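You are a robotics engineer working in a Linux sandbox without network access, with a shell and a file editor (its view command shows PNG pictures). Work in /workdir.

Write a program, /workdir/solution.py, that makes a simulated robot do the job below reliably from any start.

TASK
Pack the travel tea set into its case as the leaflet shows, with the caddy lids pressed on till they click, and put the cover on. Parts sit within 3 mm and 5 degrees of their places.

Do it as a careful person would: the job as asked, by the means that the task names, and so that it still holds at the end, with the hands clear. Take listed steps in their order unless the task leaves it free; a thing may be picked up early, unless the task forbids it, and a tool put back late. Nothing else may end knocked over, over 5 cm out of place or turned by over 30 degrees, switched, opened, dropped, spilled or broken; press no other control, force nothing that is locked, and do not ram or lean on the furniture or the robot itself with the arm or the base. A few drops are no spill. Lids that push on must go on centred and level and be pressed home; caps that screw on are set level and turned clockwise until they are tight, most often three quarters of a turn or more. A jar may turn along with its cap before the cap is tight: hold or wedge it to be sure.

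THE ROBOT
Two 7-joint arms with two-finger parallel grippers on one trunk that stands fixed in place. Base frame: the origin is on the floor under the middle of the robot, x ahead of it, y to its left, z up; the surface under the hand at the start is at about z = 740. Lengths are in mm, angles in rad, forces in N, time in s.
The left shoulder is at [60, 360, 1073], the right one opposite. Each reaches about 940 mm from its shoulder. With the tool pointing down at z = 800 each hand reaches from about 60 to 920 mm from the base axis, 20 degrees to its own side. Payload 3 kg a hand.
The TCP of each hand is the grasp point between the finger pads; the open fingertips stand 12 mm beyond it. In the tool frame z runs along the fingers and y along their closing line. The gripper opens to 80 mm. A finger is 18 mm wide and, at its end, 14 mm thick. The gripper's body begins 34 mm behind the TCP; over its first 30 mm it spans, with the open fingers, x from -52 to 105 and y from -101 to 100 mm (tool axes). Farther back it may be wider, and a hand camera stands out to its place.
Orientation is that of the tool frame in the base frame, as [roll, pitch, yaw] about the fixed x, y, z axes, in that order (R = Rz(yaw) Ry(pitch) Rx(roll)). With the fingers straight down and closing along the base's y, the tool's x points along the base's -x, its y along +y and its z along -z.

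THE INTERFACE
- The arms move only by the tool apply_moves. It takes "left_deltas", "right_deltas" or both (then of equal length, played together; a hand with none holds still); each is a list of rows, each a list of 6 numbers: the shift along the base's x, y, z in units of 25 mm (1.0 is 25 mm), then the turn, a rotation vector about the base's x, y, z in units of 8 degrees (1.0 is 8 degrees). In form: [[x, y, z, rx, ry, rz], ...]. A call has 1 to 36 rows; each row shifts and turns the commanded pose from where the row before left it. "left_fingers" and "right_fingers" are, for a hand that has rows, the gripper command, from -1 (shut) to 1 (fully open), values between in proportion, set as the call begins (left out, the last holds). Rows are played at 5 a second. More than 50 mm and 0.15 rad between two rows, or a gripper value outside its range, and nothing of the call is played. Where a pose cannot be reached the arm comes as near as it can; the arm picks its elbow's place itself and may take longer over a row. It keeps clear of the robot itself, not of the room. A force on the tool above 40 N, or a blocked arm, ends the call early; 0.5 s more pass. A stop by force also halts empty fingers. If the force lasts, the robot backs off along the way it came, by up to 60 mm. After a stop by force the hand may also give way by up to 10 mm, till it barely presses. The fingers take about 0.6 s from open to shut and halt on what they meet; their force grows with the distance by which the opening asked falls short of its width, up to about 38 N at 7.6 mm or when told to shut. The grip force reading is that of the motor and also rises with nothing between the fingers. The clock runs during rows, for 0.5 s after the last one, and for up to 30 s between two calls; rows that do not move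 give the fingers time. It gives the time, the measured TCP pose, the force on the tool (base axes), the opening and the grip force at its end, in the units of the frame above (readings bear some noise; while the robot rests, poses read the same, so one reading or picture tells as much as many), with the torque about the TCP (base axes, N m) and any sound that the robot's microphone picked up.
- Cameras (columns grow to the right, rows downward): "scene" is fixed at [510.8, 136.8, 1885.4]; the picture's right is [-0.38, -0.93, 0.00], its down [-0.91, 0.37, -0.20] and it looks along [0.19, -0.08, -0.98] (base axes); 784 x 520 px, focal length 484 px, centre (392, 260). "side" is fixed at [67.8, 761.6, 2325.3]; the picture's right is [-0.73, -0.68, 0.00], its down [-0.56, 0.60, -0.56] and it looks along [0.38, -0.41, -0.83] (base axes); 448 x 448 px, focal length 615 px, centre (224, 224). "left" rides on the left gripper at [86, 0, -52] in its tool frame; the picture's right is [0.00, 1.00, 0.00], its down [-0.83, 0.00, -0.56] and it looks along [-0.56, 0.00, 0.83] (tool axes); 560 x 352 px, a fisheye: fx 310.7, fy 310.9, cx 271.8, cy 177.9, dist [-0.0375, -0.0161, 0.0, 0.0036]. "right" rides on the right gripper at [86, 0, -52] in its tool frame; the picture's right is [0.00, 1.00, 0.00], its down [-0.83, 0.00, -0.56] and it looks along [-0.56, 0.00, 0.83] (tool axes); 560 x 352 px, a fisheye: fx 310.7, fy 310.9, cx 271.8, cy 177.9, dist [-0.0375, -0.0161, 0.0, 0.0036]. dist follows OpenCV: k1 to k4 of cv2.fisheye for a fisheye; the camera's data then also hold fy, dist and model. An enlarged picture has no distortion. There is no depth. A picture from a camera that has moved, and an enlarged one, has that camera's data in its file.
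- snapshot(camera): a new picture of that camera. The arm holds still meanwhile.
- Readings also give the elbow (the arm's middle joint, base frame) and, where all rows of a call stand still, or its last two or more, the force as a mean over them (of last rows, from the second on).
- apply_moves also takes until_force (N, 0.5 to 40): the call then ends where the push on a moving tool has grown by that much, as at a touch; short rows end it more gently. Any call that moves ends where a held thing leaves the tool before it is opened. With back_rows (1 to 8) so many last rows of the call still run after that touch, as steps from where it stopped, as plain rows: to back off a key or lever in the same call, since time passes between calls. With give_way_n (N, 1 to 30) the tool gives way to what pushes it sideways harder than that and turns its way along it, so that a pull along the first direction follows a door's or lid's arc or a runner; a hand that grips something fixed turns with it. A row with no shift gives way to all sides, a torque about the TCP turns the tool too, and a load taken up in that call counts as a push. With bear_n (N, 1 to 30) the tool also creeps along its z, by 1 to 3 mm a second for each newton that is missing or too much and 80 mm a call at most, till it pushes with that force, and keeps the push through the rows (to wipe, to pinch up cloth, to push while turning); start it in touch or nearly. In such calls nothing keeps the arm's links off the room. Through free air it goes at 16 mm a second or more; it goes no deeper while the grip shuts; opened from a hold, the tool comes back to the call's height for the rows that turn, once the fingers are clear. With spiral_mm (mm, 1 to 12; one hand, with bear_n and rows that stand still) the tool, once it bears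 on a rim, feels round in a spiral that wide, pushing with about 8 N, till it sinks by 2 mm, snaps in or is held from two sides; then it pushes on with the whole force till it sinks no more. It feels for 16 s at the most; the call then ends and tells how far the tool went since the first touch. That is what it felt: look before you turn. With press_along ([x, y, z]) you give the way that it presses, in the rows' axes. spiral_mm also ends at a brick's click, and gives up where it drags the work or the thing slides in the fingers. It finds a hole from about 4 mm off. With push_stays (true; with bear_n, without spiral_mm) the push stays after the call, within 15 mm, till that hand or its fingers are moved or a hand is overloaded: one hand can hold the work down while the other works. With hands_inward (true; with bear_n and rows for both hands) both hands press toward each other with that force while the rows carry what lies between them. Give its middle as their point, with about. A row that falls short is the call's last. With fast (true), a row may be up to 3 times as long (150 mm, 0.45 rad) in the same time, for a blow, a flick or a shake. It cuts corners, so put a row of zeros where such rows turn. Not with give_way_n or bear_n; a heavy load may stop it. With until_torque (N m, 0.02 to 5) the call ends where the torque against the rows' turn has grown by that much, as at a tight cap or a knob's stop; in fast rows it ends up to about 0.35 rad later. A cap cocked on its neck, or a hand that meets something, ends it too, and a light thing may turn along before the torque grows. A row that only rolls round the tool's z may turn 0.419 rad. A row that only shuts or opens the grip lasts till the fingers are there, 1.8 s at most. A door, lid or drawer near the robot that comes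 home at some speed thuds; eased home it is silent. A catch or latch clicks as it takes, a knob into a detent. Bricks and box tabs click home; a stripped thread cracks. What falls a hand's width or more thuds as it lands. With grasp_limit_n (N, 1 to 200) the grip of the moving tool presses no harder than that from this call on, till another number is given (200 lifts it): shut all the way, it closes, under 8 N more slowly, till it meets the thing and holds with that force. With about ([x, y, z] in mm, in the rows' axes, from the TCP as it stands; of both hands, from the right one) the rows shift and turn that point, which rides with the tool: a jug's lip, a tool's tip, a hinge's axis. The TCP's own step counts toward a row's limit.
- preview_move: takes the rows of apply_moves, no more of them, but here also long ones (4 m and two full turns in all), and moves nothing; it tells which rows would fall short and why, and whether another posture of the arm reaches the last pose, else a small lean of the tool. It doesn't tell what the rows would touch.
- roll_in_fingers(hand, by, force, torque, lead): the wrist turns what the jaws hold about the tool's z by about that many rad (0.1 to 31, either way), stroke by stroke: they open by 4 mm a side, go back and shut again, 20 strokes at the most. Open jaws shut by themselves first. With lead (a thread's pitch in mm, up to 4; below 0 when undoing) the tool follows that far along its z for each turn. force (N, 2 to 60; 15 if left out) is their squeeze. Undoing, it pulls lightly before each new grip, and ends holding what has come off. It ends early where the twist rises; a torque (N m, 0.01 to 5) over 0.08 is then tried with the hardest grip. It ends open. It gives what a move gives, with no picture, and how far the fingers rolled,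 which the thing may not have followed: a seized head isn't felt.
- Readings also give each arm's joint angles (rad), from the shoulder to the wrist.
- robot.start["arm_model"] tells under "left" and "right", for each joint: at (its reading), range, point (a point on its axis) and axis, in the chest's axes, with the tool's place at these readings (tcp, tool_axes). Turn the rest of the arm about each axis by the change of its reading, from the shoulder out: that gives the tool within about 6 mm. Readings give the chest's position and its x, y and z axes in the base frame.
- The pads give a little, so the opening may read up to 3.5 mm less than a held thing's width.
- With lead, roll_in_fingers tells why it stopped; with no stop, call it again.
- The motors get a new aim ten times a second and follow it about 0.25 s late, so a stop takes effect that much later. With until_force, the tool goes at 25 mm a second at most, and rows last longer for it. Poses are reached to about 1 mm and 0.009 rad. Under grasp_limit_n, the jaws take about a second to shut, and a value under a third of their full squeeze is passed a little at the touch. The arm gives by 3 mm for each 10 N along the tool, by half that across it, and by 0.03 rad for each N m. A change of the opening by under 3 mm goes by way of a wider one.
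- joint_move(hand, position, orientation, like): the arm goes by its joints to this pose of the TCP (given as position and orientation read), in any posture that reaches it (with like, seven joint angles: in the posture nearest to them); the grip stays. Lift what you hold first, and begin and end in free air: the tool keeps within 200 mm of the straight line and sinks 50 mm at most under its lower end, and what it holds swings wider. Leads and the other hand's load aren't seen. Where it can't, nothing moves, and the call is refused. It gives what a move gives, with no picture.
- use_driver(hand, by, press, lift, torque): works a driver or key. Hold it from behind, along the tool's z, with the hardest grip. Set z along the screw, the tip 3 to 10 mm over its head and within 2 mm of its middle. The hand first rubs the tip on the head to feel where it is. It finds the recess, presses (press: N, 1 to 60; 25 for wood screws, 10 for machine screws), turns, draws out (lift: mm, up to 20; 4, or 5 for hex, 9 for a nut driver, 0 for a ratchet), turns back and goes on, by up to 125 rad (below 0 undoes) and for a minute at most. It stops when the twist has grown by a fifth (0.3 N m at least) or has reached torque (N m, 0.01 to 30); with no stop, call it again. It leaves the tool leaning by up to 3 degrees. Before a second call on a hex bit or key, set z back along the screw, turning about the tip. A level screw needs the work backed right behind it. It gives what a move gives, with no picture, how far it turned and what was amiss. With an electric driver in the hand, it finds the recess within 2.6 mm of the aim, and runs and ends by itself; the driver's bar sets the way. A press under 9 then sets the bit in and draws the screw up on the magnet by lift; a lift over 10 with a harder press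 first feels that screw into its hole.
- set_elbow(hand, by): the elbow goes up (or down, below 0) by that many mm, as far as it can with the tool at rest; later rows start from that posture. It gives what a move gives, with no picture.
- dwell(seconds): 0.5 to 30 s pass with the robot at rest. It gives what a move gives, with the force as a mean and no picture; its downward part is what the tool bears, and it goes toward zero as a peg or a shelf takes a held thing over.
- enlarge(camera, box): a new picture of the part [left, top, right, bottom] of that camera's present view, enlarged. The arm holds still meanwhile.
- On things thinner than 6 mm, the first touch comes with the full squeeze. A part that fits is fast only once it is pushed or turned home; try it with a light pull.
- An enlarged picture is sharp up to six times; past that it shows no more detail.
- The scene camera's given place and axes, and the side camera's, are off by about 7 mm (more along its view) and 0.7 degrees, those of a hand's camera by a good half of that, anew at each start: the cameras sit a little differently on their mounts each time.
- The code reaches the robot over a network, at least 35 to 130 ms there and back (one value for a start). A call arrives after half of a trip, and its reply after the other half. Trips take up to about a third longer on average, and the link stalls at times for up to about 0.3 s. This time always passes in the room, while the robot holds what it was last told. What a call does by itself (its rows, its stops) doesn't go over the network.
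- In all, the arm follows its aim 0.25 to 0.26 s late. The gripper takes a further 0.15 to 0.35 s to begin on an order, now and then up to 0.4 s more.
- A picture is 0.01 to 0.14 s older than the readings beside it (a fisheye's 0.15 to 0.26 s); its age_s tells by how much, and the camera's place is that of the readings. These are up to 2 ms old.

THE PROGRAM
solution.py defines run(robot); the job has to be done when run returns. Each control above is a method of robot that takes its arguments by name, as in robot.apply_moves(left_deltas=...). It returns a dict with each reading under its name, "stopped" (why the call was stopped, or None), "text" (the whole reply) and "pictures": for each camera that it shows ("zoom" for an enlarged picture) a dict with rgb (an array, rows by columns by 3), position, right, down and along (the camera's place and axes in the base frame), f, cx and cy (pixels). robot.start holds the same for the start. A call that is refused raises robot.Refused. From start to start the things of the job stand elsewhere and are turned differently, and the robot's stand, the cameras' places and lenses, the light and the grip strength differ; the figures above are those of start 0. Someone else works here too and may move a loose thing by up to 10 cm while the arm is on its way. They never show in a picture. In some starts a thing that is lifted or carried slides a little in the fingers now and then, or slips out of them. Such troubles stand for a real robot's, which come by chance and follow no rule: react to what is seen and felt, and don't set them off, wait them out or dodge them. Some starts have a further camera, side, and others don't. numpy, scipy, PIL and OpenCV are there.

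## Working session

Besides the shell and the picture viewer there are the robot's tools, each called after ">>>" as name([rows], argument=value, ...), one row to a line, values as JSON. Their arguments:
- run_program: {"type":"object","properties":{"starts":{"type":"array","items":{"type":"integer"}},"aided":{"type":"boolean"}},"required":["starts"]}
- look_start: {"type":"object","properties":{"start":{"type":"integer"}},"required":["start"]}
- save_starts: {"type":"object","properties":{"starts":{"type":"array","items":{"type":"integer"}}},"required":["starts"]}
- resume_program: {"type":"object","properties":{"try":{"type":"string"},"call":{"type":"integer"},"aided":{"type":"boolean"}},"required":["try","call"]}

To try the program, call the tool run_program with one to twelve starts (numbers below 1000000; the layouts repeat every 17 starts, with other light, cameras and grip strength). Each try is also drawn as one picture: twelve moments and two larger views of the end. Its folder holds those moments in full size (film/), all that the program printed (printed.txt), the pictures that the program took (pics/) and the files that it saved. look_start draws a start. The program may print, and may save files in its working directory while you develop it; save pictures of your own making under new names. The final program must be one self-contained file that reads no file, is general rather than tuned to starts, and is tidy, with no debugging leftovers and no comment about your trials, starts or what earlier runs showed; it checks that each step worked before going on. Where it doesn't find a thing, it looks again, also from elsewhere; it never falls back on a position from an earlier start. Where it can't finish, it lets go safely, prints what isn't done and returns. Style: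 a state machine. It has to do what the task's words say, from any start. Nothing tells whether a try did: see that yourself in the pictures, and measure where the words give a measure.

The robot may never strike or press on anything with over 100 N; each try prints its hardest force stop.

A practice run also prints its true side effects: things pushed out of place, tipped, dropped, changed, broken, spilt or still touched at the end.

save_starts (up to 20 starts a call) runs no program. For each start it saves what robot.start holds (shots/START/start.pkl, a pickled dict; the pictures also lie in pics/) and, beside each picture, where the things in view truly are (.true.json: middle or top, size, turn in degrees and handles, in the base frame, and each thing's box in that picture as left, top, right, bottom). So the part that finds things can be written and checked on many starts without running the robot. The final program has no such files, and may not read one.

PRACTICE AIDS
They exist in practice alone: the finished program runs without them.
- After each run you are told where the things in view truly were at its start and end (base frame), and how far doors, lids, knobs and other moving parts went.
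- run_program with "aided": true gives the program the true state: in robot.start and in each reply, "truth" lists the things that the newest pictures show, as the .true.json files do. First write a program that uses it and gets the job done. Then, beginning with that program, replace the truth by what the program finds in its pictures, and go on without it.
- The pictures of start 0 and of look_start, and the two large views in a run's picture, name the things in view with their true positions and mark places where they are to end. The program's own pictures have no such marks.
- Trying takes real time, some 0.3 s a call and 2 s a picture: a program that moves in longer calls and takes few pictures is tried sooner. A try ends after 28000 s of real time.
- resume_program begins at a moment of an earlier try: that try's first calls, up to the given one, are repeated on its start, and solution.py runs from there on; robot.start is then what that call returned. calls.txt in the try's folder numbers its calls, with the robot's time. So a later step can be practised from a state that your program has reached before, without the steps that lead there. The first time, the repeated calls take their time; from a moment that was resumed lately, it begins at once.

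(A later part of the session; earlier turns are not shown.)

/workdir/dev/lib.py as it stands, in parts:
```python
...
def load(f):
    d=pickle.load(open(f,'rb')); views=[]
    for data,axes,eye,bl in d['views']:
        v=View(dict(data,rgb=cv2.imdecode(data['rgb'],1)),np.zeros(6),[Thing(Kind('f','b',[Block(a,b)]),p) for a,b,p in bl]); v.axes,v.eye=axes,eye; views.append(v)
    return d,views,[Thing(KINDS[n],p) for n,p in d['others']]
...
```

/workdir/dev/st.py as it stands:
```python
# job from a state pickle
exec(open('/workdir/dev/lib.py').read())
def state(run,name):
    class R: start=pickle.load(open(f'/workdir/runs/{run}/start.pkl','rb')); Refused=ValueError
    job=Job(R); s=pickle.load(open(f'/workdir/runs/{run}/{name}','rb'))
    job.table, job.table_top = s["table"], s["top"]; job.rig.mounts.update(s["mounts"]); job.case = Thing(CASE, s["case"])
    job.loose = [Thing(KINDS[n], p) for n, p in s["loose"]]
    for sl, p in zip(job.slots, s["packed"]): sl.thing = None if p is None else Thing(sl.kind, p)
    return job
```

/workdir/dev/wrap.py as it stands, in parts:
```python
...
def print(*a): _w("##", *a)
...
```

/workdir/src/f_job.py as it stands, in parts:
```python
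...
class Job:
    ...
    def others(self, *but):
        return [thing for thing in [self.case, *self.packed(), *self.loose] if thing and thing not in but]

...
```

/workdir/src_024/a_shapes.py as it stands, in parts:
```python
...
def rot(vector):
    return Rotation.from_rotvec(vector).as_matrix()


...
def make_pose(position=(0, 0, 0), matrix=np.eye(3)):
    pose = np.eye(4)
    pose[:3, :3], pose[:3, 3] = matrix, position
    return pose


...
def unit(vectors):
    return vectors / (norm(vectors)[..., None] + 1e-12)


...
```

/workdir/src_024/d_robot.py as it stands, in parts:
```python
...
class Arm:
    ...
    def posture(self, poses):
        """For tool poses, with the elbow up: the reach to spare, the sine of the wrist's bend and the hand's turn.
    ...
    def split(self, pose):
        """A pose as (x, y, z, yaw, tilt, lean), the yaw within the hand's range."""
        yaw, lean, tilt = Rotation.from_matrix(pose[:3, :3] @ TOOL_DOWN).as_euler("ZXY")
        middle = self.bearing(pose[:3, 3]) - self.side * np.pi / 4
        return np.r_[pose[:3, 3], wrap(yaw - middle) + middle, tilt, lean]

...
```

View /workdir/tmp/a.png

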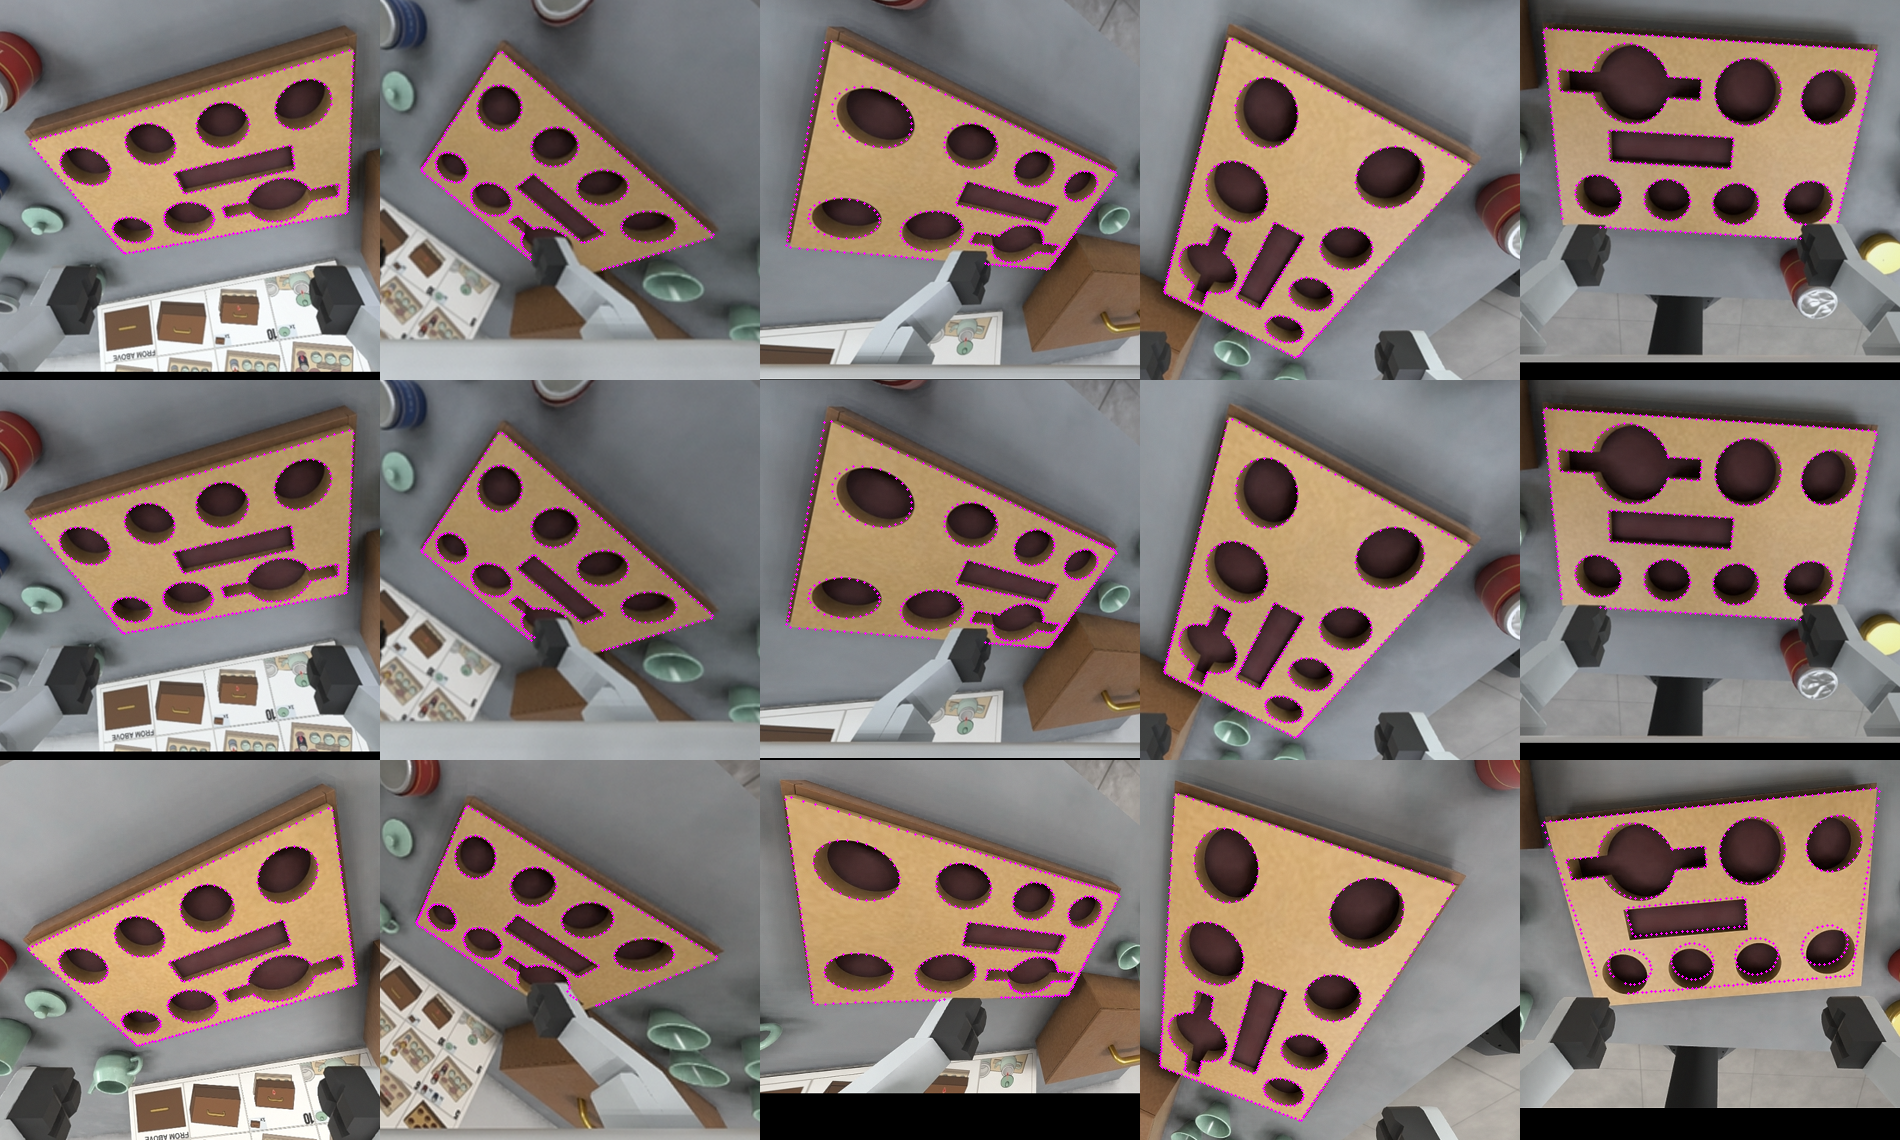

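```bash
cd /workdir && grep -n "" runs/025_start102/log.txt | sed -n '/CHOOSE.*/,$p' | awk '/plan right teapot/{f=1} f' | head -90 | cut -c1-250; grep -B3 -A6 "did not get" runs/025_start108/log.txt | cut -c1-200
```

```text
634:  plan right teapot at[ 947.5 -303.   740.1] to[ 860.  -335.   740.1] lean0>0 cost12.3 LIFT grasp[-1.3 -1.3 37.5] open78.0 cpu3.2
635:APPROACH 
636:  c526 t1297.4 r n36 d[ 111.4 -211.   -26.1] -> [ 946.5 -304.2  835.7] ytl[178.5  38.1   0.1] F[-0.6 -0.5  0.2] w77.7 g0.0 {'right_fingers': 0.95}  
637:  c527 t1298.5 r n2 d[0. 0. 0.] -> [ 946.4 -303.6  835.5] ytl[178.5  38.1   0.1] F[ 0.1  0.3 -0.4] w77.7 g0.0 {'right_fingers': 0.95}  
638:  f094_approach_teapot c528 ok=True m0.84 at[ 947.1 -303.5  740.1] yaw-46.73 lean0.0 moved[ 0.6 -0.5  0. ] [-0.  0.  0.]
639:GRASP 
640:  c529 t1303.3 r n2 d[ -1.2   0.2 -29.2] -> [ 946.  -303.7  805.8] ytl[178.5  38.1   0.1] F[ 0.2  0.2 -0.6] w77.7 g0.0   
641:  c530 t1304.4 r n2 d[-0.8  0.3  0.5] -> [ 945.1 -303.2  806.3] ytl[178.5  38.2   0.1] F[-0.4  0.  -1.2] w77.7 g0.0   
642:  c531 t1306.4 r n6 d[  0.1  -0.2 -28.7] -> [ 944.6 -302.7  777.9] ytl[178.   38.   -0.2] F[0.2 0.2 0.4] w77.7 g0.1 {'until_force': 7.0}  
643:  c532 t1307.4 r n2 d[ 0.6 -0.7 -0.3] -> [ 944.7 -303.5  776.6] ytl[178.   38.   -0.2] F[ 0.9  0.  -0.1] w77.7 g0.0   
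644:  c533 t1308.5 r n2 d[0.5 0.1 1. ] -> [ 945.5 -303.8  777.4] ytl[178.   38.   -0.2] F[-0.8 -0.1 -0.8] w77.7 g0.1   
645:  c534 t1310.7 r n6 d[0. 0. 0.] -> [ 945.5 -303.6  777.4] ytl[178.   38.   -0.2] F[ 0.  -0.5  0. ] w62.6 g21.1 {'grasp_limit_n': 30.0, 'right_fingers': -1.0}  
646:CARRY 
647:  c535 t1313.9 r n12 d[-86.8 -30.4  14. ] -> [ 858.9 -333.1  792.6] ytl[128.2  37.7  -0.2] F[ 0.1  0.9 -0.6] w62.6 g21.1   
648:  f095_carry_teapot c536 ok=True m0.70 at[ 861.1 -334.2  755.3] yaw-97.27 lean0.3 moved[ 1.1 -0.3 -0. ] [ 0.   0.  -0.8]
649:SEAT 
650:  c537 t1315.5 r n2 d[-1.3 -0.7 -1.2] -> [ 857.5 -334.6  790.4] ytl[129.1  38.2   0.2] F[-0.8  0.2 -0.6] w62.6 g20.9   
651:  c538 t1318.1 r n6 d[  0.   0. -18.] -> [ 858.7 -336.7  795.7] ytl[128.9  38.4  -0.5] F[-0.5 -0.4 -1.9] w62.6 g20.6 {'until_force': 6.0} STOP row 6 (right hand): the arm was blocked (forearm on something out 
652:## seat: the teapot stopped 18 mm short of its place
653:RECOVER 
654:CARRY 
655:  c539 t1319.7 r n4 d[-1.1  2.9 -4.3] -> [ 857.6 -334.5  791.3] ytl[128.9  38.2  -0.2] F[ 0.2  0.6 -1.3] w62.6 g20.8   
656:    TEXT hardest press of base, trunk or arm so far: 46 N | stops so far: 1
657:  f096_carry_teapot c540 ok=True m0.71 at[ 859.6 -335.8  754.1] yaw-96.58 lean0.2 moved[-0.4  0.1 -0. ] [ 0.  0. -0.]
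658:SEAT 
659:  c541 t1321.3 r n2 d[0.5 0.6 0.1] -> [ 858.2 -333.5  791. ] ytl[128.8  37.7  -0.3] F[ 1.5  0.7 -0.6] w62.6 g21.3   
660:    TEXT hardest press of base, trunk or arm so far: 46 N | stops so far: 1
661:  c542 t1323.2 r n6 d[  0.    0.  -18.6] -> [ 859.7 -332.4  782.9] ytl[128.8  38.   -1.1] F[ 0.7 -0.5 -1.2] w62.6 g20.8 {'until_force': 6.0}  
662:    TEXT the right forearm leant on something, up to 39 N | hardest press of base, trunk or arm so far: 46 N | stops so far: 1
663:RELEASE 
664:  c543 t1324.8 r n4 d[0. 0. 0.] -> [ 860.1 -333.5  781.9] ytl[128.7  37.8  -0.8] F[-1.4 -0.1 -0.2] w68.7 g0.0 {'right_fingers': 0.7250000000000001}  
665:    TEXT the right forearm leant on something, up to 46 N | hardest press of base, trunk or arm so far: 46 N | stops so far: 1
666:  c544 t1326.3 r n6 d[ 0.   0.  53.4] -> [ 860.2 -337.5  794.3] ytl[128.7  37.9  -1.1] F[ 0.6  0.7 -0.2] w68.7 g0.1  STOP row 1 (right hand): the arm was blocked (forearm on something out 
667:## release: the right arm stopped in row 1 (right hand): the arm was blocked (forearm on something outside); the commanded pose is now the measured one
668:RECOVER 
669:  c545 t1328.0 r n5 d[ 0.  0. 60.] -> [ 860.4 -336.8  854.4] ytl[128.7  37.9  -1.1] F[-0.4 -0.3  0. ] w68.7 g0.0   
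670:    TEXT hardest press of base, trunk or arm so far: 46 N | stops so far: 2
671:SURVEY 
672:  c546 t1334.6 r n30 d[-450.2  -93.2  178.6] -> [ 409.7 -429.9 1032.5] ytl[0.1 0.  0. ] F[ 0.6 -0.2  0. ] w79.8 g0.0 {'right_fingers': 1.0}  
673:    TEXT hardest press of base, trunk or arm so far: 46 N | stops so far: 2
674:  f097_survey_case cNone ok=True m0.97 at[785.3 -57.3 740.1] yaw-90.62 lean0.0 moved[-0.6  0.1  0. ] [-0. -0. -0.]
675:  cover [923.2 249.8 740.1] 90 m0.77; teapot [ 862.7 -333.4  740.1] -95 m0.89; strainer [ 796.  -505.7  740.1] -0 m0.84; infuser [ 938.6 -439.1  740.1] -0 m0.78; teapot lid [ 813.1 -280.2  740.1] 0 m0.84
676:LOCATE 
677:  c553 t1346.1 r n16 d[ 405.6  133.7 -104.3] -> [ 815.1 -297.1  927.8] ytl[-38.1  -0.1   0.1] F[ 0.4  0.4 -1. ] w79.8 g0.1 {'right_fingers': 1.0}  
678:    TEXT hardest press of base, trunk or arm so far: 46 N | stops so far: 2
679:  c555 t1349.9 r n15 d[ -2.6 -30.    3.7] -> [ 812.5 -327.1  932.2] ytl[20.1  5.4 -8.1] F[-0.6  0.1  0.3] w79.8 g0.1 {'right_fingers': 1.0}  
680:    TEXT hardest press of base, trunk or arm so far: 46 N | stops so far: 2
681:  c557 t1354.0 r n17 d[ 40.9 -66.9  -4.4] -> [ 853.4 -394.4  927.6] ytl[91.8  0.1 -4. ] F[0.5 0.1 0.9] w79.8 g0.0 {'right_fingers': 1.0}  
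682:    TEXT hardest press of base, trunk or arm so far: 46 N | stops so far: 2
683:  FOUND e558_teapot site[ 862.7 -333.4  765.2] -> [ 861.5 -333.9  765.1] lean0 m0.61 cpu20
684:  LOCATED missing [] odd []
685:CHOOSE 
686:  plan right teapot at[ 861.5 -333.9  740.1] to[836.1   8.2 758.1] lean0>0 cost4.1 LIFT grasp[ 0.5 -0.9 39.4] open78.0 cpu0.3
687:APPROACH teapot
688:  c559 t1377.8 r n17 d[  7.2  60.  -92.3] -> [ 861.5 -334.5  835.6] ytl[ 30.2 -19.9  -0.2] F[ 0.6 -0.4  0. ] w79.8 g0.0 {'right_fingers': 0.95}  
689:    TEXT hardest press of base, trunk or arm so far: 46 N | stops so far: 2
690:  f098_approach_teapot c560 ok=True m0.76 at[ 861.2 -335.1  740.1] yaw-94.88 lean0.0 moved[-0.3 -0.2 -0. ] [-0.  -0.   0.1]
691:GRASP teapot
692:  c561 t1382.3 r n2 d[ -1.2  -1.  -29.3] -> [ 859.7 -335.5  805.9] ytl[ 25.6 -20.3   0.1] F[ 1.1  0.8 -0.3] w79.8 g0.2   
693:    TEXT hardest press of base, trunk or arm so far: 46 N | stops so far: 2
694:  c562 t1384.5 r n6 d[  0.6  -0.  -26.4] -> [ 860.3 -335.1  779.9] ytl[ 25.1 -20.    0.2] F[-0.5  0.4 -0.7] w79.8 g0.0 {'until_force': 7.0}  
695:    TEXT hardest press of base, trunk or arm so far: 46 N | stops so far: 2
696:  c563 t1386.8 r n6 d[0. 0. 0.] -> [ 860.3 -335.7  779.5] ytl[ 25.1 -19.8   0.2] F[-0.1  0.1 -0.8] w63.8 g20.7 {'grasp_limit_n': 30.0, 'right_fingers': -1.0}  
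697:    TEXT hardest press of base, trunk or arm so far: 46 N | stops so far: 2
698:CARRY teapot
699:  c564 t1392.4 r n24 d[-25.2 343.8  45.1] -> [834.5   8.5 824.8] ytl[ 29.3 -20.2   0.4] F[-0.3 -0.3 -0.4] w63.8 g21.0   
700:    TEXT hardest press of base, trunk or arm so far: 46 N | stops so far: 2
701:  f099_carry_teapot c565 ok=True m0.67 at[836.7   8.7 785.1] yaw-91.03 lean0.3 moved[ 1.2 -0.1 -0. ] [ 0.  -0.  -0.4]
702:  f100_carry_case c565 ok=True m0.72 at[785.6 -56.6 740.1] yaw-90.99 lean0.0 moved[ 0.2  0.6 -0. ] [-0.   0.  -0.4]
703:SEAT teapot
704:  c566 t1395.0 r n3 d[  0.    0.  -18.3] -> [835.    8.4 806.2] ytl[ 29.2 -20.   -0.2] F[-0.4  1.  -1.3] w63.8 g21.1 {'until_force': 8.0}  
705:    TEXT hardest press of base, trunk or arm so far: 46 N | stops so far: 2
706:  c567 t1396.1 r n2 d[-0.6  0.3  0.3] -> [834.9   8.6 806.4] ytl[ 29.2 -20.   -0.2] F[ 0.8 -0.1 -0.8] w63.8 g20.3   
707:    TEXT hardest press of base, trunk or arm so far: 46 N | stops so far: 2
708:  c568 t1397.1 r n2 d[-0.5  0.1  0.1] -> [834.9   8.6 806.3] ytl[ 29.2 -20.   -0.2] F[ 0.3 -0.3 -1.2] w63.8 g21.6   
709:    TEXT hardest press of base, trunk or arm so far: 46 N | stops so far: 2
710:  c569 t1398.1 r n2 d[-0.5  0.1  0.2] -> [833.6   9.6 806.7] ytl[ 29.2 -20.   -0.2] F[-0.1  1.5 -0.8] w63.8 g21.0   
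711:    TEXT hardest press of base, trunk or arm so far: 46 N | stops so far: 2
712:  c570 t1399.2 r n2 d[ 0.8 -0.9 -0.2] -> [834.4   8.9 806.7] ytl[ 29.2 -20.   -0.2] F[-0.4  0.3 -1. ] w63.8 g21.4   
713:    TEXT hardest press of base, trunk or arm so far: 46 N | stops so far: 2
714:  c571 t1400.6 r n4 d[  0.    0.  -11.3] -> [834.6   8.1 797.4] ytl[ 29.2 -20.   -0.1] F[0.8 0.6 0.3] w63.8 g20.4 {'until_force': 6.0} STOP row 4 (right hand): the force on the tool changed by as much as w 
715:RELEASE teapot
716:  c572 t1402.3 r n4 d[0. 0. 0.] -> [834.5   8.1 797.3] ytl[ 29.1 -20.   -0.2] F[0.  0.  0.3] w69.5 g0.0 {'right_fingers': 0.7349999999999999}  
717:    TEXT hardest press of base, trunk or arm so far: 46 N | stops so far: 2
718:  c573 t1404.1 r n6 d[ 0.  0. 56.] -> [834.5   7.  853.8] ytl[ 29.2 -20.   -0.2] F[-0.3  0.2  0.1] w69.5 g0.0   
719:    TEXT hardest press of base, trunk or arm so far: 46 N | stops so far: 2
720:VERIFY teapot
721:  f101_verify_case c574 ok=True m0.63 at[786.  -59.  740.1] yaw-90.56 lean0.0 moved[ 0.5 -2.4 -0. ] [-0.   0.   0.4]
722:  f102_verify_teapot c574 ok=True m0.73 at[836.4   7.3 758.1] yaw-90.77 lean0.0 moved[-0.3 -1.2 -0. ] [-0.   0.   0.2]
723:## teapot [-0.8 -0.3 -0. ] 0.0 -0.2 m0.73 
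  c395 t753.2 l n28 d[-173.3 -319.5  105. ] -> [750.  -68.8 957.7] ytl[-94.6   0.1  30. ] F[ 0.5 -0.4 -5.5] w11.6 g28.1   
  c396 t756.0 r n13 d[187.9 203.4   4.2] -> [ 587.1 -235.6 1037.8] ytl[ 43.6 -14.5   0.1] F[ 0.7 -0.7  0.7] w80.0 g0.1 {'right_fingers': 1.0}  
  c397 t756.8 r n3 d[ 7.9  9.4 -1.1] -> [ 586.9 -236.1 1037.8] ytl[ 43.5 -14.6   0.1] F[ 1.1  0.2 -0.7] w80.0 g0.0 {'right_fingers': 1.0}  
## carry: the right arm did not get where it was sent
RECOVER cover
CARRY cover
  c398 t759.5 l n9 d[ 0.1 -0.5  0.4] -> [750.8 -69.7 957.9] ytl[-94.3  -0.1  30. ] F[ 0.2 -0.6 -4.3] w11.6 g28.3   
  f102_carry_cover c399 ok=True m0.79 at[754.4 -69.3 845.5] yaw86.14 lean0.2 moved[2.1 0.7 0.7] [-0.1 -0.1  0.5]
  f103_carry_case c399 ok=True m0.61 at[751.5 -69.3 740.3] yaw-94.24 lean0.0 moved[-0.2  0.3  0. ] [ 0.  -0.   0.3]
SEAT cover
```

```bash
cd /workdir && grep -E "^--- c5(3[0-9]|4[0-5])" runs/025_start102/texts.txt; cat dev/fk0.py | head -40; ls runs/025_start102/film; grep -l "forearm\|upper arm\|elbow" runs/*/log.txt; grep -hoE "the (left|right) [a-z ]+ leant on [a-z]+|blocked \([a-z ]+\)" runs/*/log.txt | sort | uniq -c
```

```text
--- c538 [-2.339, -1.499, 2.033, 1.255, 0.813, 0.616, -2.281]
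--- c539 [-2.339, -1.506, 2.035, 1.25, 0.81, 0.623, -2.276]
--- c541 [-2.344, -1.503, 2.039, 1.243, 0.812, 0.627, -2.278]
--- c542 [-2.354, -1.522, 2.044, 1.222, 0.815, 0.614, -2.26]
--- c543 [-2.361, -1.524, 2.044, 1.211, 0.81, 0.621, -2.258]
--- c544 [-2.351, -1.496, 2.042, 1.246, 0.813, 0.614, -2.281]
--- c545 [-2.311, -1.396, 2.005, 1.312, 0.789, 0.66, -2.325]
import pickle, numpy as np
from scipy.spatial.transform import Rotation as Rot
np.set_printoptions(precision=2,suppress=True,linewidth=150)
log=pickle.load(open('/workdir/runs/004_start1/log.pkl','rb')); S=pickle.load(open('/workdir/shots/1/start.pkl','rb'))
def fk(m,q):
    R=np.eye(3); t=np.zeros(3)
    for i in range(7):
        a=np.array(m['axis'][i]); a=a/np.linalg.norm(a); p=np.array(m['point'][i]); Ri=Rot.from_rotvec(a*(q[i]-m['at'][i])).as_matrix()
        t=t+R@(p-Ri@p); R=R@Ri
    return R@m['tcp']+t+[0,0,1073],R@np.array(m['tool_axes']).T
seen=set()
for l in log:
    h=l['pic']['camera']; q=l['state'][h+'_joint angles']
    if tuple(np.round(q,1)) in seen: continue
    seen.add(tuple(np.round(q,1)))
    p,R=fk(S['arm_model'][h],q); Rm=Rot.from_euler('xyz',l['state'][h+'_orientation']).as_matrix()
    Rc=np.array([l['pic'][k] for k in('right','down','along')])
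    CAMR=np.array([[0,1,0],[-.8269,0,-.5624],[-.5624,0,.8269]])
    print(l['name'].ljust(22),p-l['state'][h+'_position'],np.degrees(Rot.from_matrix(R@Rm.T).as_rotvec()),np.degrees(Rot.from_matrix(Rc.T@CAMR@Rm.T).as_rotvec()), l['pic']['position']-l['state'][h+'_position']-Rm@[86.35,0,-51.9 if h=='right' else -50.8])
for s in range(17):
    S=pickle.load(open(f'/workdir/shots/{s}/start.pkl','rb'))
    print(s,[ (Rot.from_euler('xyz',S[h+'_orientation']).as_matrix().T@(S['pictures'][h]['position']-S[h+'_position']),S['pictures'][h]['f']) for h in('left','right')], np.array(S['arm_model']['left']['tcp'])+S['chest position']-S['left_position'])
00_0s.png
01_61s.png
02_107s.png
03_185s.png
04_289s.png
05_416s.png
06_555s.png
07_711s.png
08_902s.png
09_1128s.png
10_1318s.png
11_1568s.png
runs/025_start102/log.txt
      1 blocked (forearm on something outside)
      2 the right forearm leant on something
```

View /workdir/runs/025_start102/film.png

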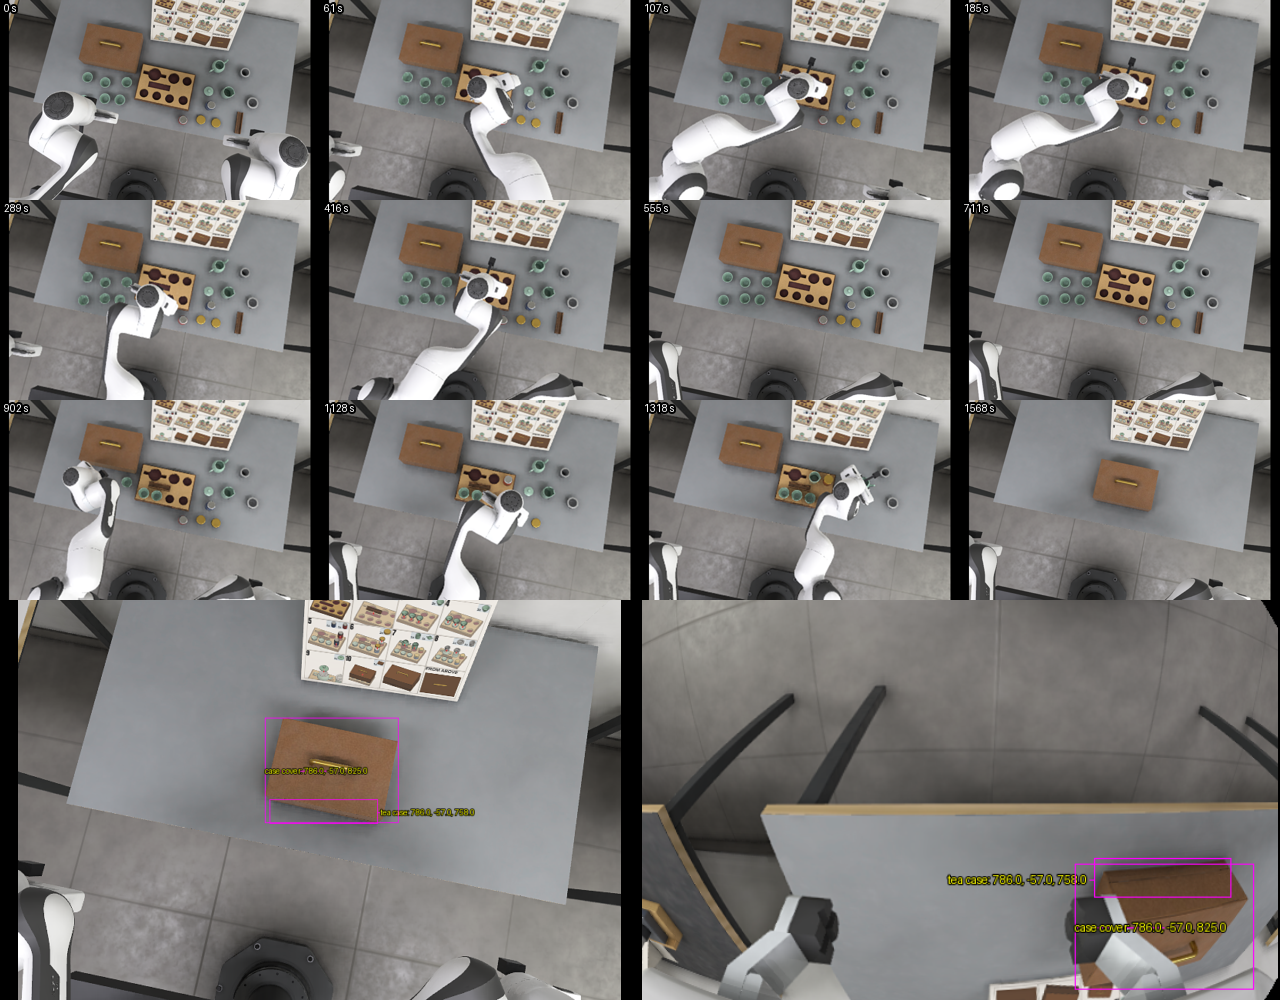

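```bash
cd /workdir && python - <<'EOF'
import glob,re,numpy as np
np.set_printoptions(precision=2,suppress=True,linewidth=200)
for f in sorted(glob.glob('runs/02[45]*/texts.txt')+glob.glob('runs/018*/texts.txt')):
    q=np.array([eval(l.split(' ',2)[2]) for l in open(f) if l.startswith('--- c')])
    if len(q): print(f[5:18],len(q),q.min(0)[[0,1,2,4]],q.max(0)[[0,1,2,4]])
EOF
grep -E "^--- c" runs/025_start102/texts.txt | head -30; grep -E "^--- c" runs/025_start101/texts.txt | awk 'NR%12==0'
```

```text
018_start17/t 10 [-0.22  0.85  0.26 -1.11] [ 0.26  1.44  0.62 -0.27]
018_start18/t 10 [-0.34  0.81 -0.45 -0.77] [0.93 1.13 0.74 0.19]
018_start19/t 3 [-0.1   0.84  0.23 -1.11] [ 0.24  1.47  0.58 -0.25]
018_start22/t 9 [-0.18  0.81  0.19 -1.  ] [ 0.32  1.51  0.63 -0.21]
018_start24/t 9 [-0.17  0.77  0.21 -0.59] [ 0.43  1.22  0.57 -0.23]
018_start25/t 67 [-0.55 -0.59  0.11 -1.07] [0.34 1.52 0.59 0.23]
018_start28/t 6 [-0.56  0.85  0.22 -0.98] [ 0.3   1.28  0.91 -0.25]
018_start29/t 72 [-0.84 -0.68  0.19 -1.11] [0.44 1.6  0.75 0.43]
018_start30/t 9 [-0.33  0.74 -0.11 -1.22] [ 0.69  1.16  0.8  -0.2 ]
018_start31/t 8 [-0.27  0.75  0.18 -1.04] [ 0.43  1.48  0.67 -0.18]
018_start32/t 10 [-0.65  0.69  0.03 -0.71] [ 0.41  1.15  0.66 -0.03]
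018_start33/t 7 [-0.2   0.9   0.28 -0.75] [ 0.19  1.38  0.74 -0.31]
024_start17/t 2 [-0.07  0.91  0.29 -1.48] [ 0.19  0.96  0.67 -0.32]
024_start18/t 1 [ 0.18  0.81  0.33 -0.36] [ 0.18  0.81  0.33 -0.36]
024_start19/t 1 [ 0.23  0.84  0.23 -0.25] [ 0.23  0.84  0.23 -0.25]
024_start20/t 3 [-2.12 -1.08  0.22 -0.76] [0.25 1.04 2.32 0.9 ]
024_start21/t 1 [ 0.2   0.89  0.29 -0.32] [ 0.2   0.89  0.29 -0.32]
024_start22/t 1 [ 0.27  0.83  0.23 -0.25] [ 0.27  0.83  0.23 -0.25]
024_start23/t 4 [-0.59  0.85  0.29 -1.01] [ 0.2   1.33  0.94 -0.32]
024_start24/t 1 [ 0.19  0.91  0.28 -0.31] [ 0.19  0.91  0.28 -0.31]
024_start25/t 20 [-0.56  0.67  0.33 -1.04] [ 0.3   1.15  1.01 -0.37]
024_start26/t 4 [-2.15 -1.    0.27 -1.09] [0.24 1.42 2.49 0.71]
024_start27/t 2 [-0.91  0.91  0.23 -0.5 ] [ 0.27  1.29  1.   -0.26]
024_start28/t 2 [-2.51 -1.54  0.24 -0.26] [0.24 0.85 1.95 0.96]
025_start100/ 16 [-0.24  0.88  0.01 -1.17] [ 0.55  1.4   0.65 -0.13]
025_start101/ 242 [-0.31 -0.66 -0.57 -0.72] [0.68 1.41 0.53 0.24]
025_start102/ 105 [-2.87 -1.62  0.26 -0.86] [0.21 1.09 2.47 1.68]
025_start103/ 10 [-0.26  0.79  0.04 -0.87] [0.56 1.22 0.85 0.16]
025_start104/ 7 [-2.32 -1.44  0.02 -0.81] [0.53 1.18 2.26 1.16]
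025_start105/ 8 [-0.1   0.78 -0.01 -0.61] [ 0.56  1.2   0.6  -0.18]
025_start106/ 7 [ 0.06  0.84  0.07 -0.86] [ 0.45  1.25  0.37 -0.12]
025_start107/ 9 [-2.38 -1.4   0.15 -0.56] [0.47 1.07 2.42 1.19]
025_start108/ 9 [-2.21 -1.27  0.29 -0.81] [0.2  1.16 2.4  0.85]
025_start110/ 9 [-0.46  0.73 -0.13 -1.49] [ 0.7   1.23  1.02 -0.19]
025_start111/ 7 [-0.35  0.81 -0.06 -0.95] [ 0.62  1.22  0.79 -0.26]
--- c15 [0.213, 0.906, 0.258, 1.47, -0.283, 0.805, 0.154]
--- c40 [0.066, 0.955, 0.45, 1.452, -0.49, 0.85, 0.257]
--- c65 [-0.07, 1.021, 0.639, 1.447, -0.702, 0.906, 0.358]
--- c90 [-0.157, 1.094, 0.778, 1.429, -0.857, 0.972, 0.424]
--- c115 [-2.035, -1.208, 2.178, 1.417, 1.059, 1.073, -0.492]
--- c140 [-2.04, -1.208, 2.182, 1.412, 1.052, 1.079, -0.487]
--- c165 [-2.044, -1.215, 2.176, 1.401, 1.056, 1.089, -0.48]
--- c190 [-2.044, -1.204, 2.187, 1.412, 1.049, 1.075, -0.489]
--- c215 [-2.04, -1.215, 2.176, 1.405, 1.058, 1.084, -0.483]
--- c240 [-2.044, -1.204, 2.187, 1.408, 1.051, 1.077, -0.483]
--- c271 [-2.251, -1.491, 1.955, 0.873, 1.386, 1.323, -1.511]
--- c272 [-2.257, -1.497, 1.962, 0.867, 1.391, 1.312, -1.525]
--- c332 [-2.103, -1.239, 2.19, 1.246, 1.007, 1.138, -1.04]
--- c397 [-2.377, -1.475, 1.963, 0.953, 1.367, 1.225, -0.934]
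--- c410 [-2.059, -1.246, 2.004, 1.485, 1.194, 1.192, -2.482]
--- c422 [-1.929, -1.248, 1.925, 1.684, 1.501, 1.073, -1.237]
--- c425 [-1.934, -1.255, 1.925, 1.669, 1.489, 1.075, -1.223]
--- c427 [-1.883, -1.354, 1.901, 1.658, 1.449, 0.998, -0.354]
--- c471 [-2.206, -1.349, 1.97, 1.154, 1.054, 1.504, -0.344]
--- c489 [-2.346, -1.344, 2.084, 1.1, 1.339, 1.11, -1.031]
--- c504 [-2.332, -1.304, 2.129, 1.187, 1.463, 1.023, -1.145]
--- c538 [-2.339, -1.499, 2.033, 1.255, 0.813, 0.616, -2.281]
--- c539 [-2.339, -1.506, 2.035, 1.25, 0.81, 0.623, -2.276]
--- c541 [-2.344, -1.503, 2.039, 1.243, 0.812, 0.627, -2.278]
--- c542 [-2.354, -1.522, 2.044, 1.222, 0.815, 0.614, -2.26]
--- c543 [-2.361, -1.524, 2.044, 1.211, 0.81, 0.621, -2.258]
--- c544 [-2.351, -1.496, 2.042, 1.246, 0.813, 0.614, -2.281]
--- c545 [-2.311, -1.396, 2.005, 1.312, 0.789, 0.66, -2.325]
--- c546 [-1.449, -1.237, 1.061, 2.623, 0.972, 1.515, -1.002]
--- c553 [-2.396, -1.344, 1.738, 1.124, 1.295, 1.52, 0.312]
--- c226 [0.171, 1.094, 0.11, 1.082, -0.019, 0.857, -0.616]
--- c241 [0.208, 0.744, 0.105, 1.6, -0.091, 0.803, -0.496]
--- c253 [0.206, 0.686, 0.108, 1.613, -0.093, 0.852, -0.489]
--- c268 [0.215, 1.133, 0.079, 0.885, -0.082, 1.124, -0.426]
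--- c282 [-0.182, 0.979, 0.239, 1.389, 0.021, 0.661, -1.058]
--- c297 [0.15, 1.119, 0.265, 1.0, -0.059, 0.876, -0.838]
--- c312 [-0.033, 1.311, 0.251, 0.831, -0.716, 0.548, -2.407]
--- c327 [0.04, 1.054, 0.024, 1.304, 0.058, 0.436, -0.187]
--- c341 [-0.265, 0.976, 0.124, 1.311, 0.059, 0.658, -0.641]
--- c355 [0.185, 1.084, 0.216, 1.058, -0.084, 0.806, -0.525]
--- c369 [-0.073, 1.258, 0.005, 0.918, 0.061, 0.52, -0.124]
--- c384 [-0.298, 1.049, 0.506, 1.456, -0.061, 0.489, -1.075]
--- c397 [0.295, 1.176, 0.237, 0.963, -0.105, 0.585, -0.298]
--- c413 [-0.021, 1.197, 0.276, 0.88, -0.426, 0.693, -1.278]
--- c434 [0.311, 1.012, 0.408, 1.0, -0.56, 0.929, -2.536]
--- c451 [0.466, 0.962, 0.122, 1.18, -0.45, 0.656, -0.819]
--- c473 [0.087, 1.136, 0.068, 0.918, -0.162, 0.672, -1.367]
--- c487 [0.063, 1.082, 0.106, 0.942, -0.201, 0.703, -1.356]
--- c509 [0.14, 1.183, -0.03, 0.88, -0.052, 0.665, -1.401]
--- c529 [0.483, 0.972, 0.096, 1.016, -0.244, 0.869, -2.651]
```

```bash
cd /workdir && cat > tmp/fk.py <<'EOF'
exec(open('/workdir/dev/st.py').read())
S=pickle.load(open('/workdir/runs/025_start102/start.pkl','rb'))
def chain(m,q):
    R=np.eye(3); t=np.zeros(3); pts=[]; axs=[]
    for i in range(7):
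        a=unit(np.array(m['axis'][i])); p=np.array(m['point'][i]); pts.append(R@p+t+[0,0,1073]); axs.append(R@a); Ri=rot(a*(q[i]-m['at'][i]))
        t=t+R@(p-Ri@p); R=R@Ri
    return np.array(pts),np.array(axs),make_pose(R@m['tcp']+t+[0,0,1073],R@np.array(m['tool_axes']).T)
if __name__=='__main__':
    np.set_printoptions(precision=0)
    P,A,T=chain(S['arm_model']['right'],[-2.354, -1.522, 2.044, 1.222, 0.815, 0.614, -2.26]); print(P,T[:3,3]); print((A*100))
    job=state('025_start102','s545_recover.pkl' if os.path.exists('/workdir/runs/025_start102/s545_recover.pkl') else os.path.basename(sorted(glob.glob('/workdir/runs/025_start102/s5*_recover.pkl'))[0]))
    print(job.rig.arms[1].posture(T)); print([(t.kind.name,t.position) for t in job.others()])
    for h in('left','right'): print(S[h+'_joint angles'],S['arm_model'][h]['range'])
EOF
python tmp/fk.py; grep -c . runs/025_start102/texts.txt; grep -E "^--- c" runs/025_start101/texts.txt | awk -F'[][, ]+' '$4<0' | head -8; grep -h -E "^--- c" runs/025_start10[478]/texts.txt
```

```text
[[  60. -360. 1073.]
 [  60. -360. 1073.]
 [ 283. -136. 1088.]
 [ 336. -187. 1051.]
 [ 698. -243.  910.]
 [ 698. -243.  910.]
 [ 821. -285.  861.]] [ 860. -332.  782.]
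[[  0.   0. 100.]
 [ 71. -71.   0.]
 [ 70.  71.   5.]
 [-29.  35. -89.]
 [ 85. -33. -41.]
 [ 12.  88. -46.]
 [ 40. -47. -79.]]
(np.float64(52.989895079949406), np.float64(0.3821360467214213), np.float64(-2.1785602217165874))
[('case', array([786., -57., 740.])), ('scoop', array([781., -27., 769.])), ('cup', array([730.,  42., 758.])), ('cup', array([731., -24., 758.])), ('cup', array([730., -90., 758.])), ('cup', array([731.,  41., 767.])), ('cup', array([731., -25., 767.])), ('cup', array([731., -92., 767.])), ('blue caddy', array([ 737., -158.,  758.])), ('red caddy', array([ 838., -160.,  758.])), ('caddy lid', array([ 736., -160.,  808.])), ('caddy lid', array([ 836., -162.,  808.])), ('pitcher', array([836., -94., 758.])), ('cover', array([923., 250., 740.])), ('teapot', array([ 861., -334.,  755.])), ('strainer', array([ 796., -506.,  740.])), ('infuser', array([ 939., -439.,  740.])), ('teapot lid', array([ 813., -280.,  740.]))]
[0.248, -0.016, 0.094, 2.047, 0.002, 1.112, 0.34] [[-2.86234, 2.86234], [-1.72788, 1.72788], [-2.86234, 2.86234], [0.10472, 3.03687], [-2.86234, 2.86234], [-0.57596, 3.12414], [-3.64774, 2.07694]]
[-0.072, -0.096, 0.014, 2.15, 0.002, 1.087, -0.058] [[-2.86234, 2.86234], [-1.72788, 1.72788], [-2.86234, 2.86234], [0.10472, 3.03687], [-2.86234, 2.86234], [-0.57596, 3.12414], [-3.64774, 2.07694]]
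304
--- c400 [-0.143, -0.562, -0.058, 2.719, -0.031, 0.979, -0.176]
--- c425 [-0.192, -0.559, -0.005, 2.714, -0.003, 0.983, -0.195]
--- c426 [-0.134, -0.555, -0.066, 2.709, -0.038, 0.988, -0.169]
--- c456 [-0.084, -0.564, -0.115, 2.719, -0.072, 0.986, -0.138]
--- c457 [-0.122, -0.564, -0.073, 2.724, -0.045, 0.976, -0.161]
--- c488 [0.035, -0.565, -0.225, 2.719, -0.147, 0.979, -0.07]
--- c489 [-0.117, -0.572, -0.084, 2.728, -0.051, 0.984, -0.161]
--- c519 [0.171, -0.586, -0.367, 2.705, -0.239, 0.998, -0.005]
--- c15 [0.257, 0.84, 0.208, 1.581, -0.234, 0.745, 0.134]
--- c60 [0.309, 0.92, 0.183, 1.408, -0.202, 0.834, -0.588]
--- c194 [-0.077, 0.908, 0.517, 1.435, -0.548, 1.068, -0.215]
--- c208 [-0.066, 1.18, 0.637, 1.018, -0.81, 1.08, -1.787]
--- c217 [-0.469, 0.918, 0.67, 1.44, -0.426, 0.817, -0.74]
--- c278 [-2.318, -1.438, 2.264, 0.806, 1.162, 0.897, -0.585]
--- c352 [0.534, 0.942, 0.024, 1.227, -0.394, 0.648, -0.724]
--- c15 [0.272, 0.829, 0.223, 1.609, -0.25, 0.73, 0.143]
--- c40 [0.11, 0.876, 0.415, 1.588, -0.459, 0.778, 0.262]
--- c75 [-2.332, -1.243, 2.416, 1.031, 0.78, 1.121, -1.585]
--- c109 [0.361, 1.07, 0.286, 1.152, -0.316, 0.963, 0.171]
--- c246 [-2.11, -1.169, 2.094, 1.492, 1.082, 1.129, -1.035]
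--- c263 [-2.379, -1.309, 2.25, 0.991, 0.733, 1.026, -2.286]
--- c302 [-2.265, -1.4, 2.262, 0.911, 1.194, 0.871, -0.623]
--- c320 [-2.361, -1.281, 2.255, 1.012, 1.147, 1.061, -1.018]
--- c380 [0.471, 0.984, 0.155, 1.141, -0.565, 0.754, -0.539]
--- c16 [0.201, 0.857, 0.295, 1.574, -0.323, 0.768, 0.183]
--- c64 [0.047, 1.154, 0.628, 1.141, -0.668, 1.04, -0.784]
--- c65 [0.058, 1.164, 0.616, 1.133, -0.656, 1.025, -0.782]
--- c134 [-2.206, -1.271, 2.396, 0.946, 0.716, 1.293, -0.421]
--- c239 [-0.257, 0.846, 0.616, 1.719, -0.649, 0.791, -0.162]
--- c256 [-0.284, 0.789, 0.641, 1.749, -0.621, 0.817, -0.178]
--- c264 [-0.269, 0.78, 0.634, 1.738, -0.6, 0.824, -0.187]
--- c282 [-0.239, 1.161, 0.792, 1.169, -0.805, 1.122, -1.829]
--- c405 [-1.92, -1.166, 2.239, 1.339, 0.855, 0.571, -1.403]
```

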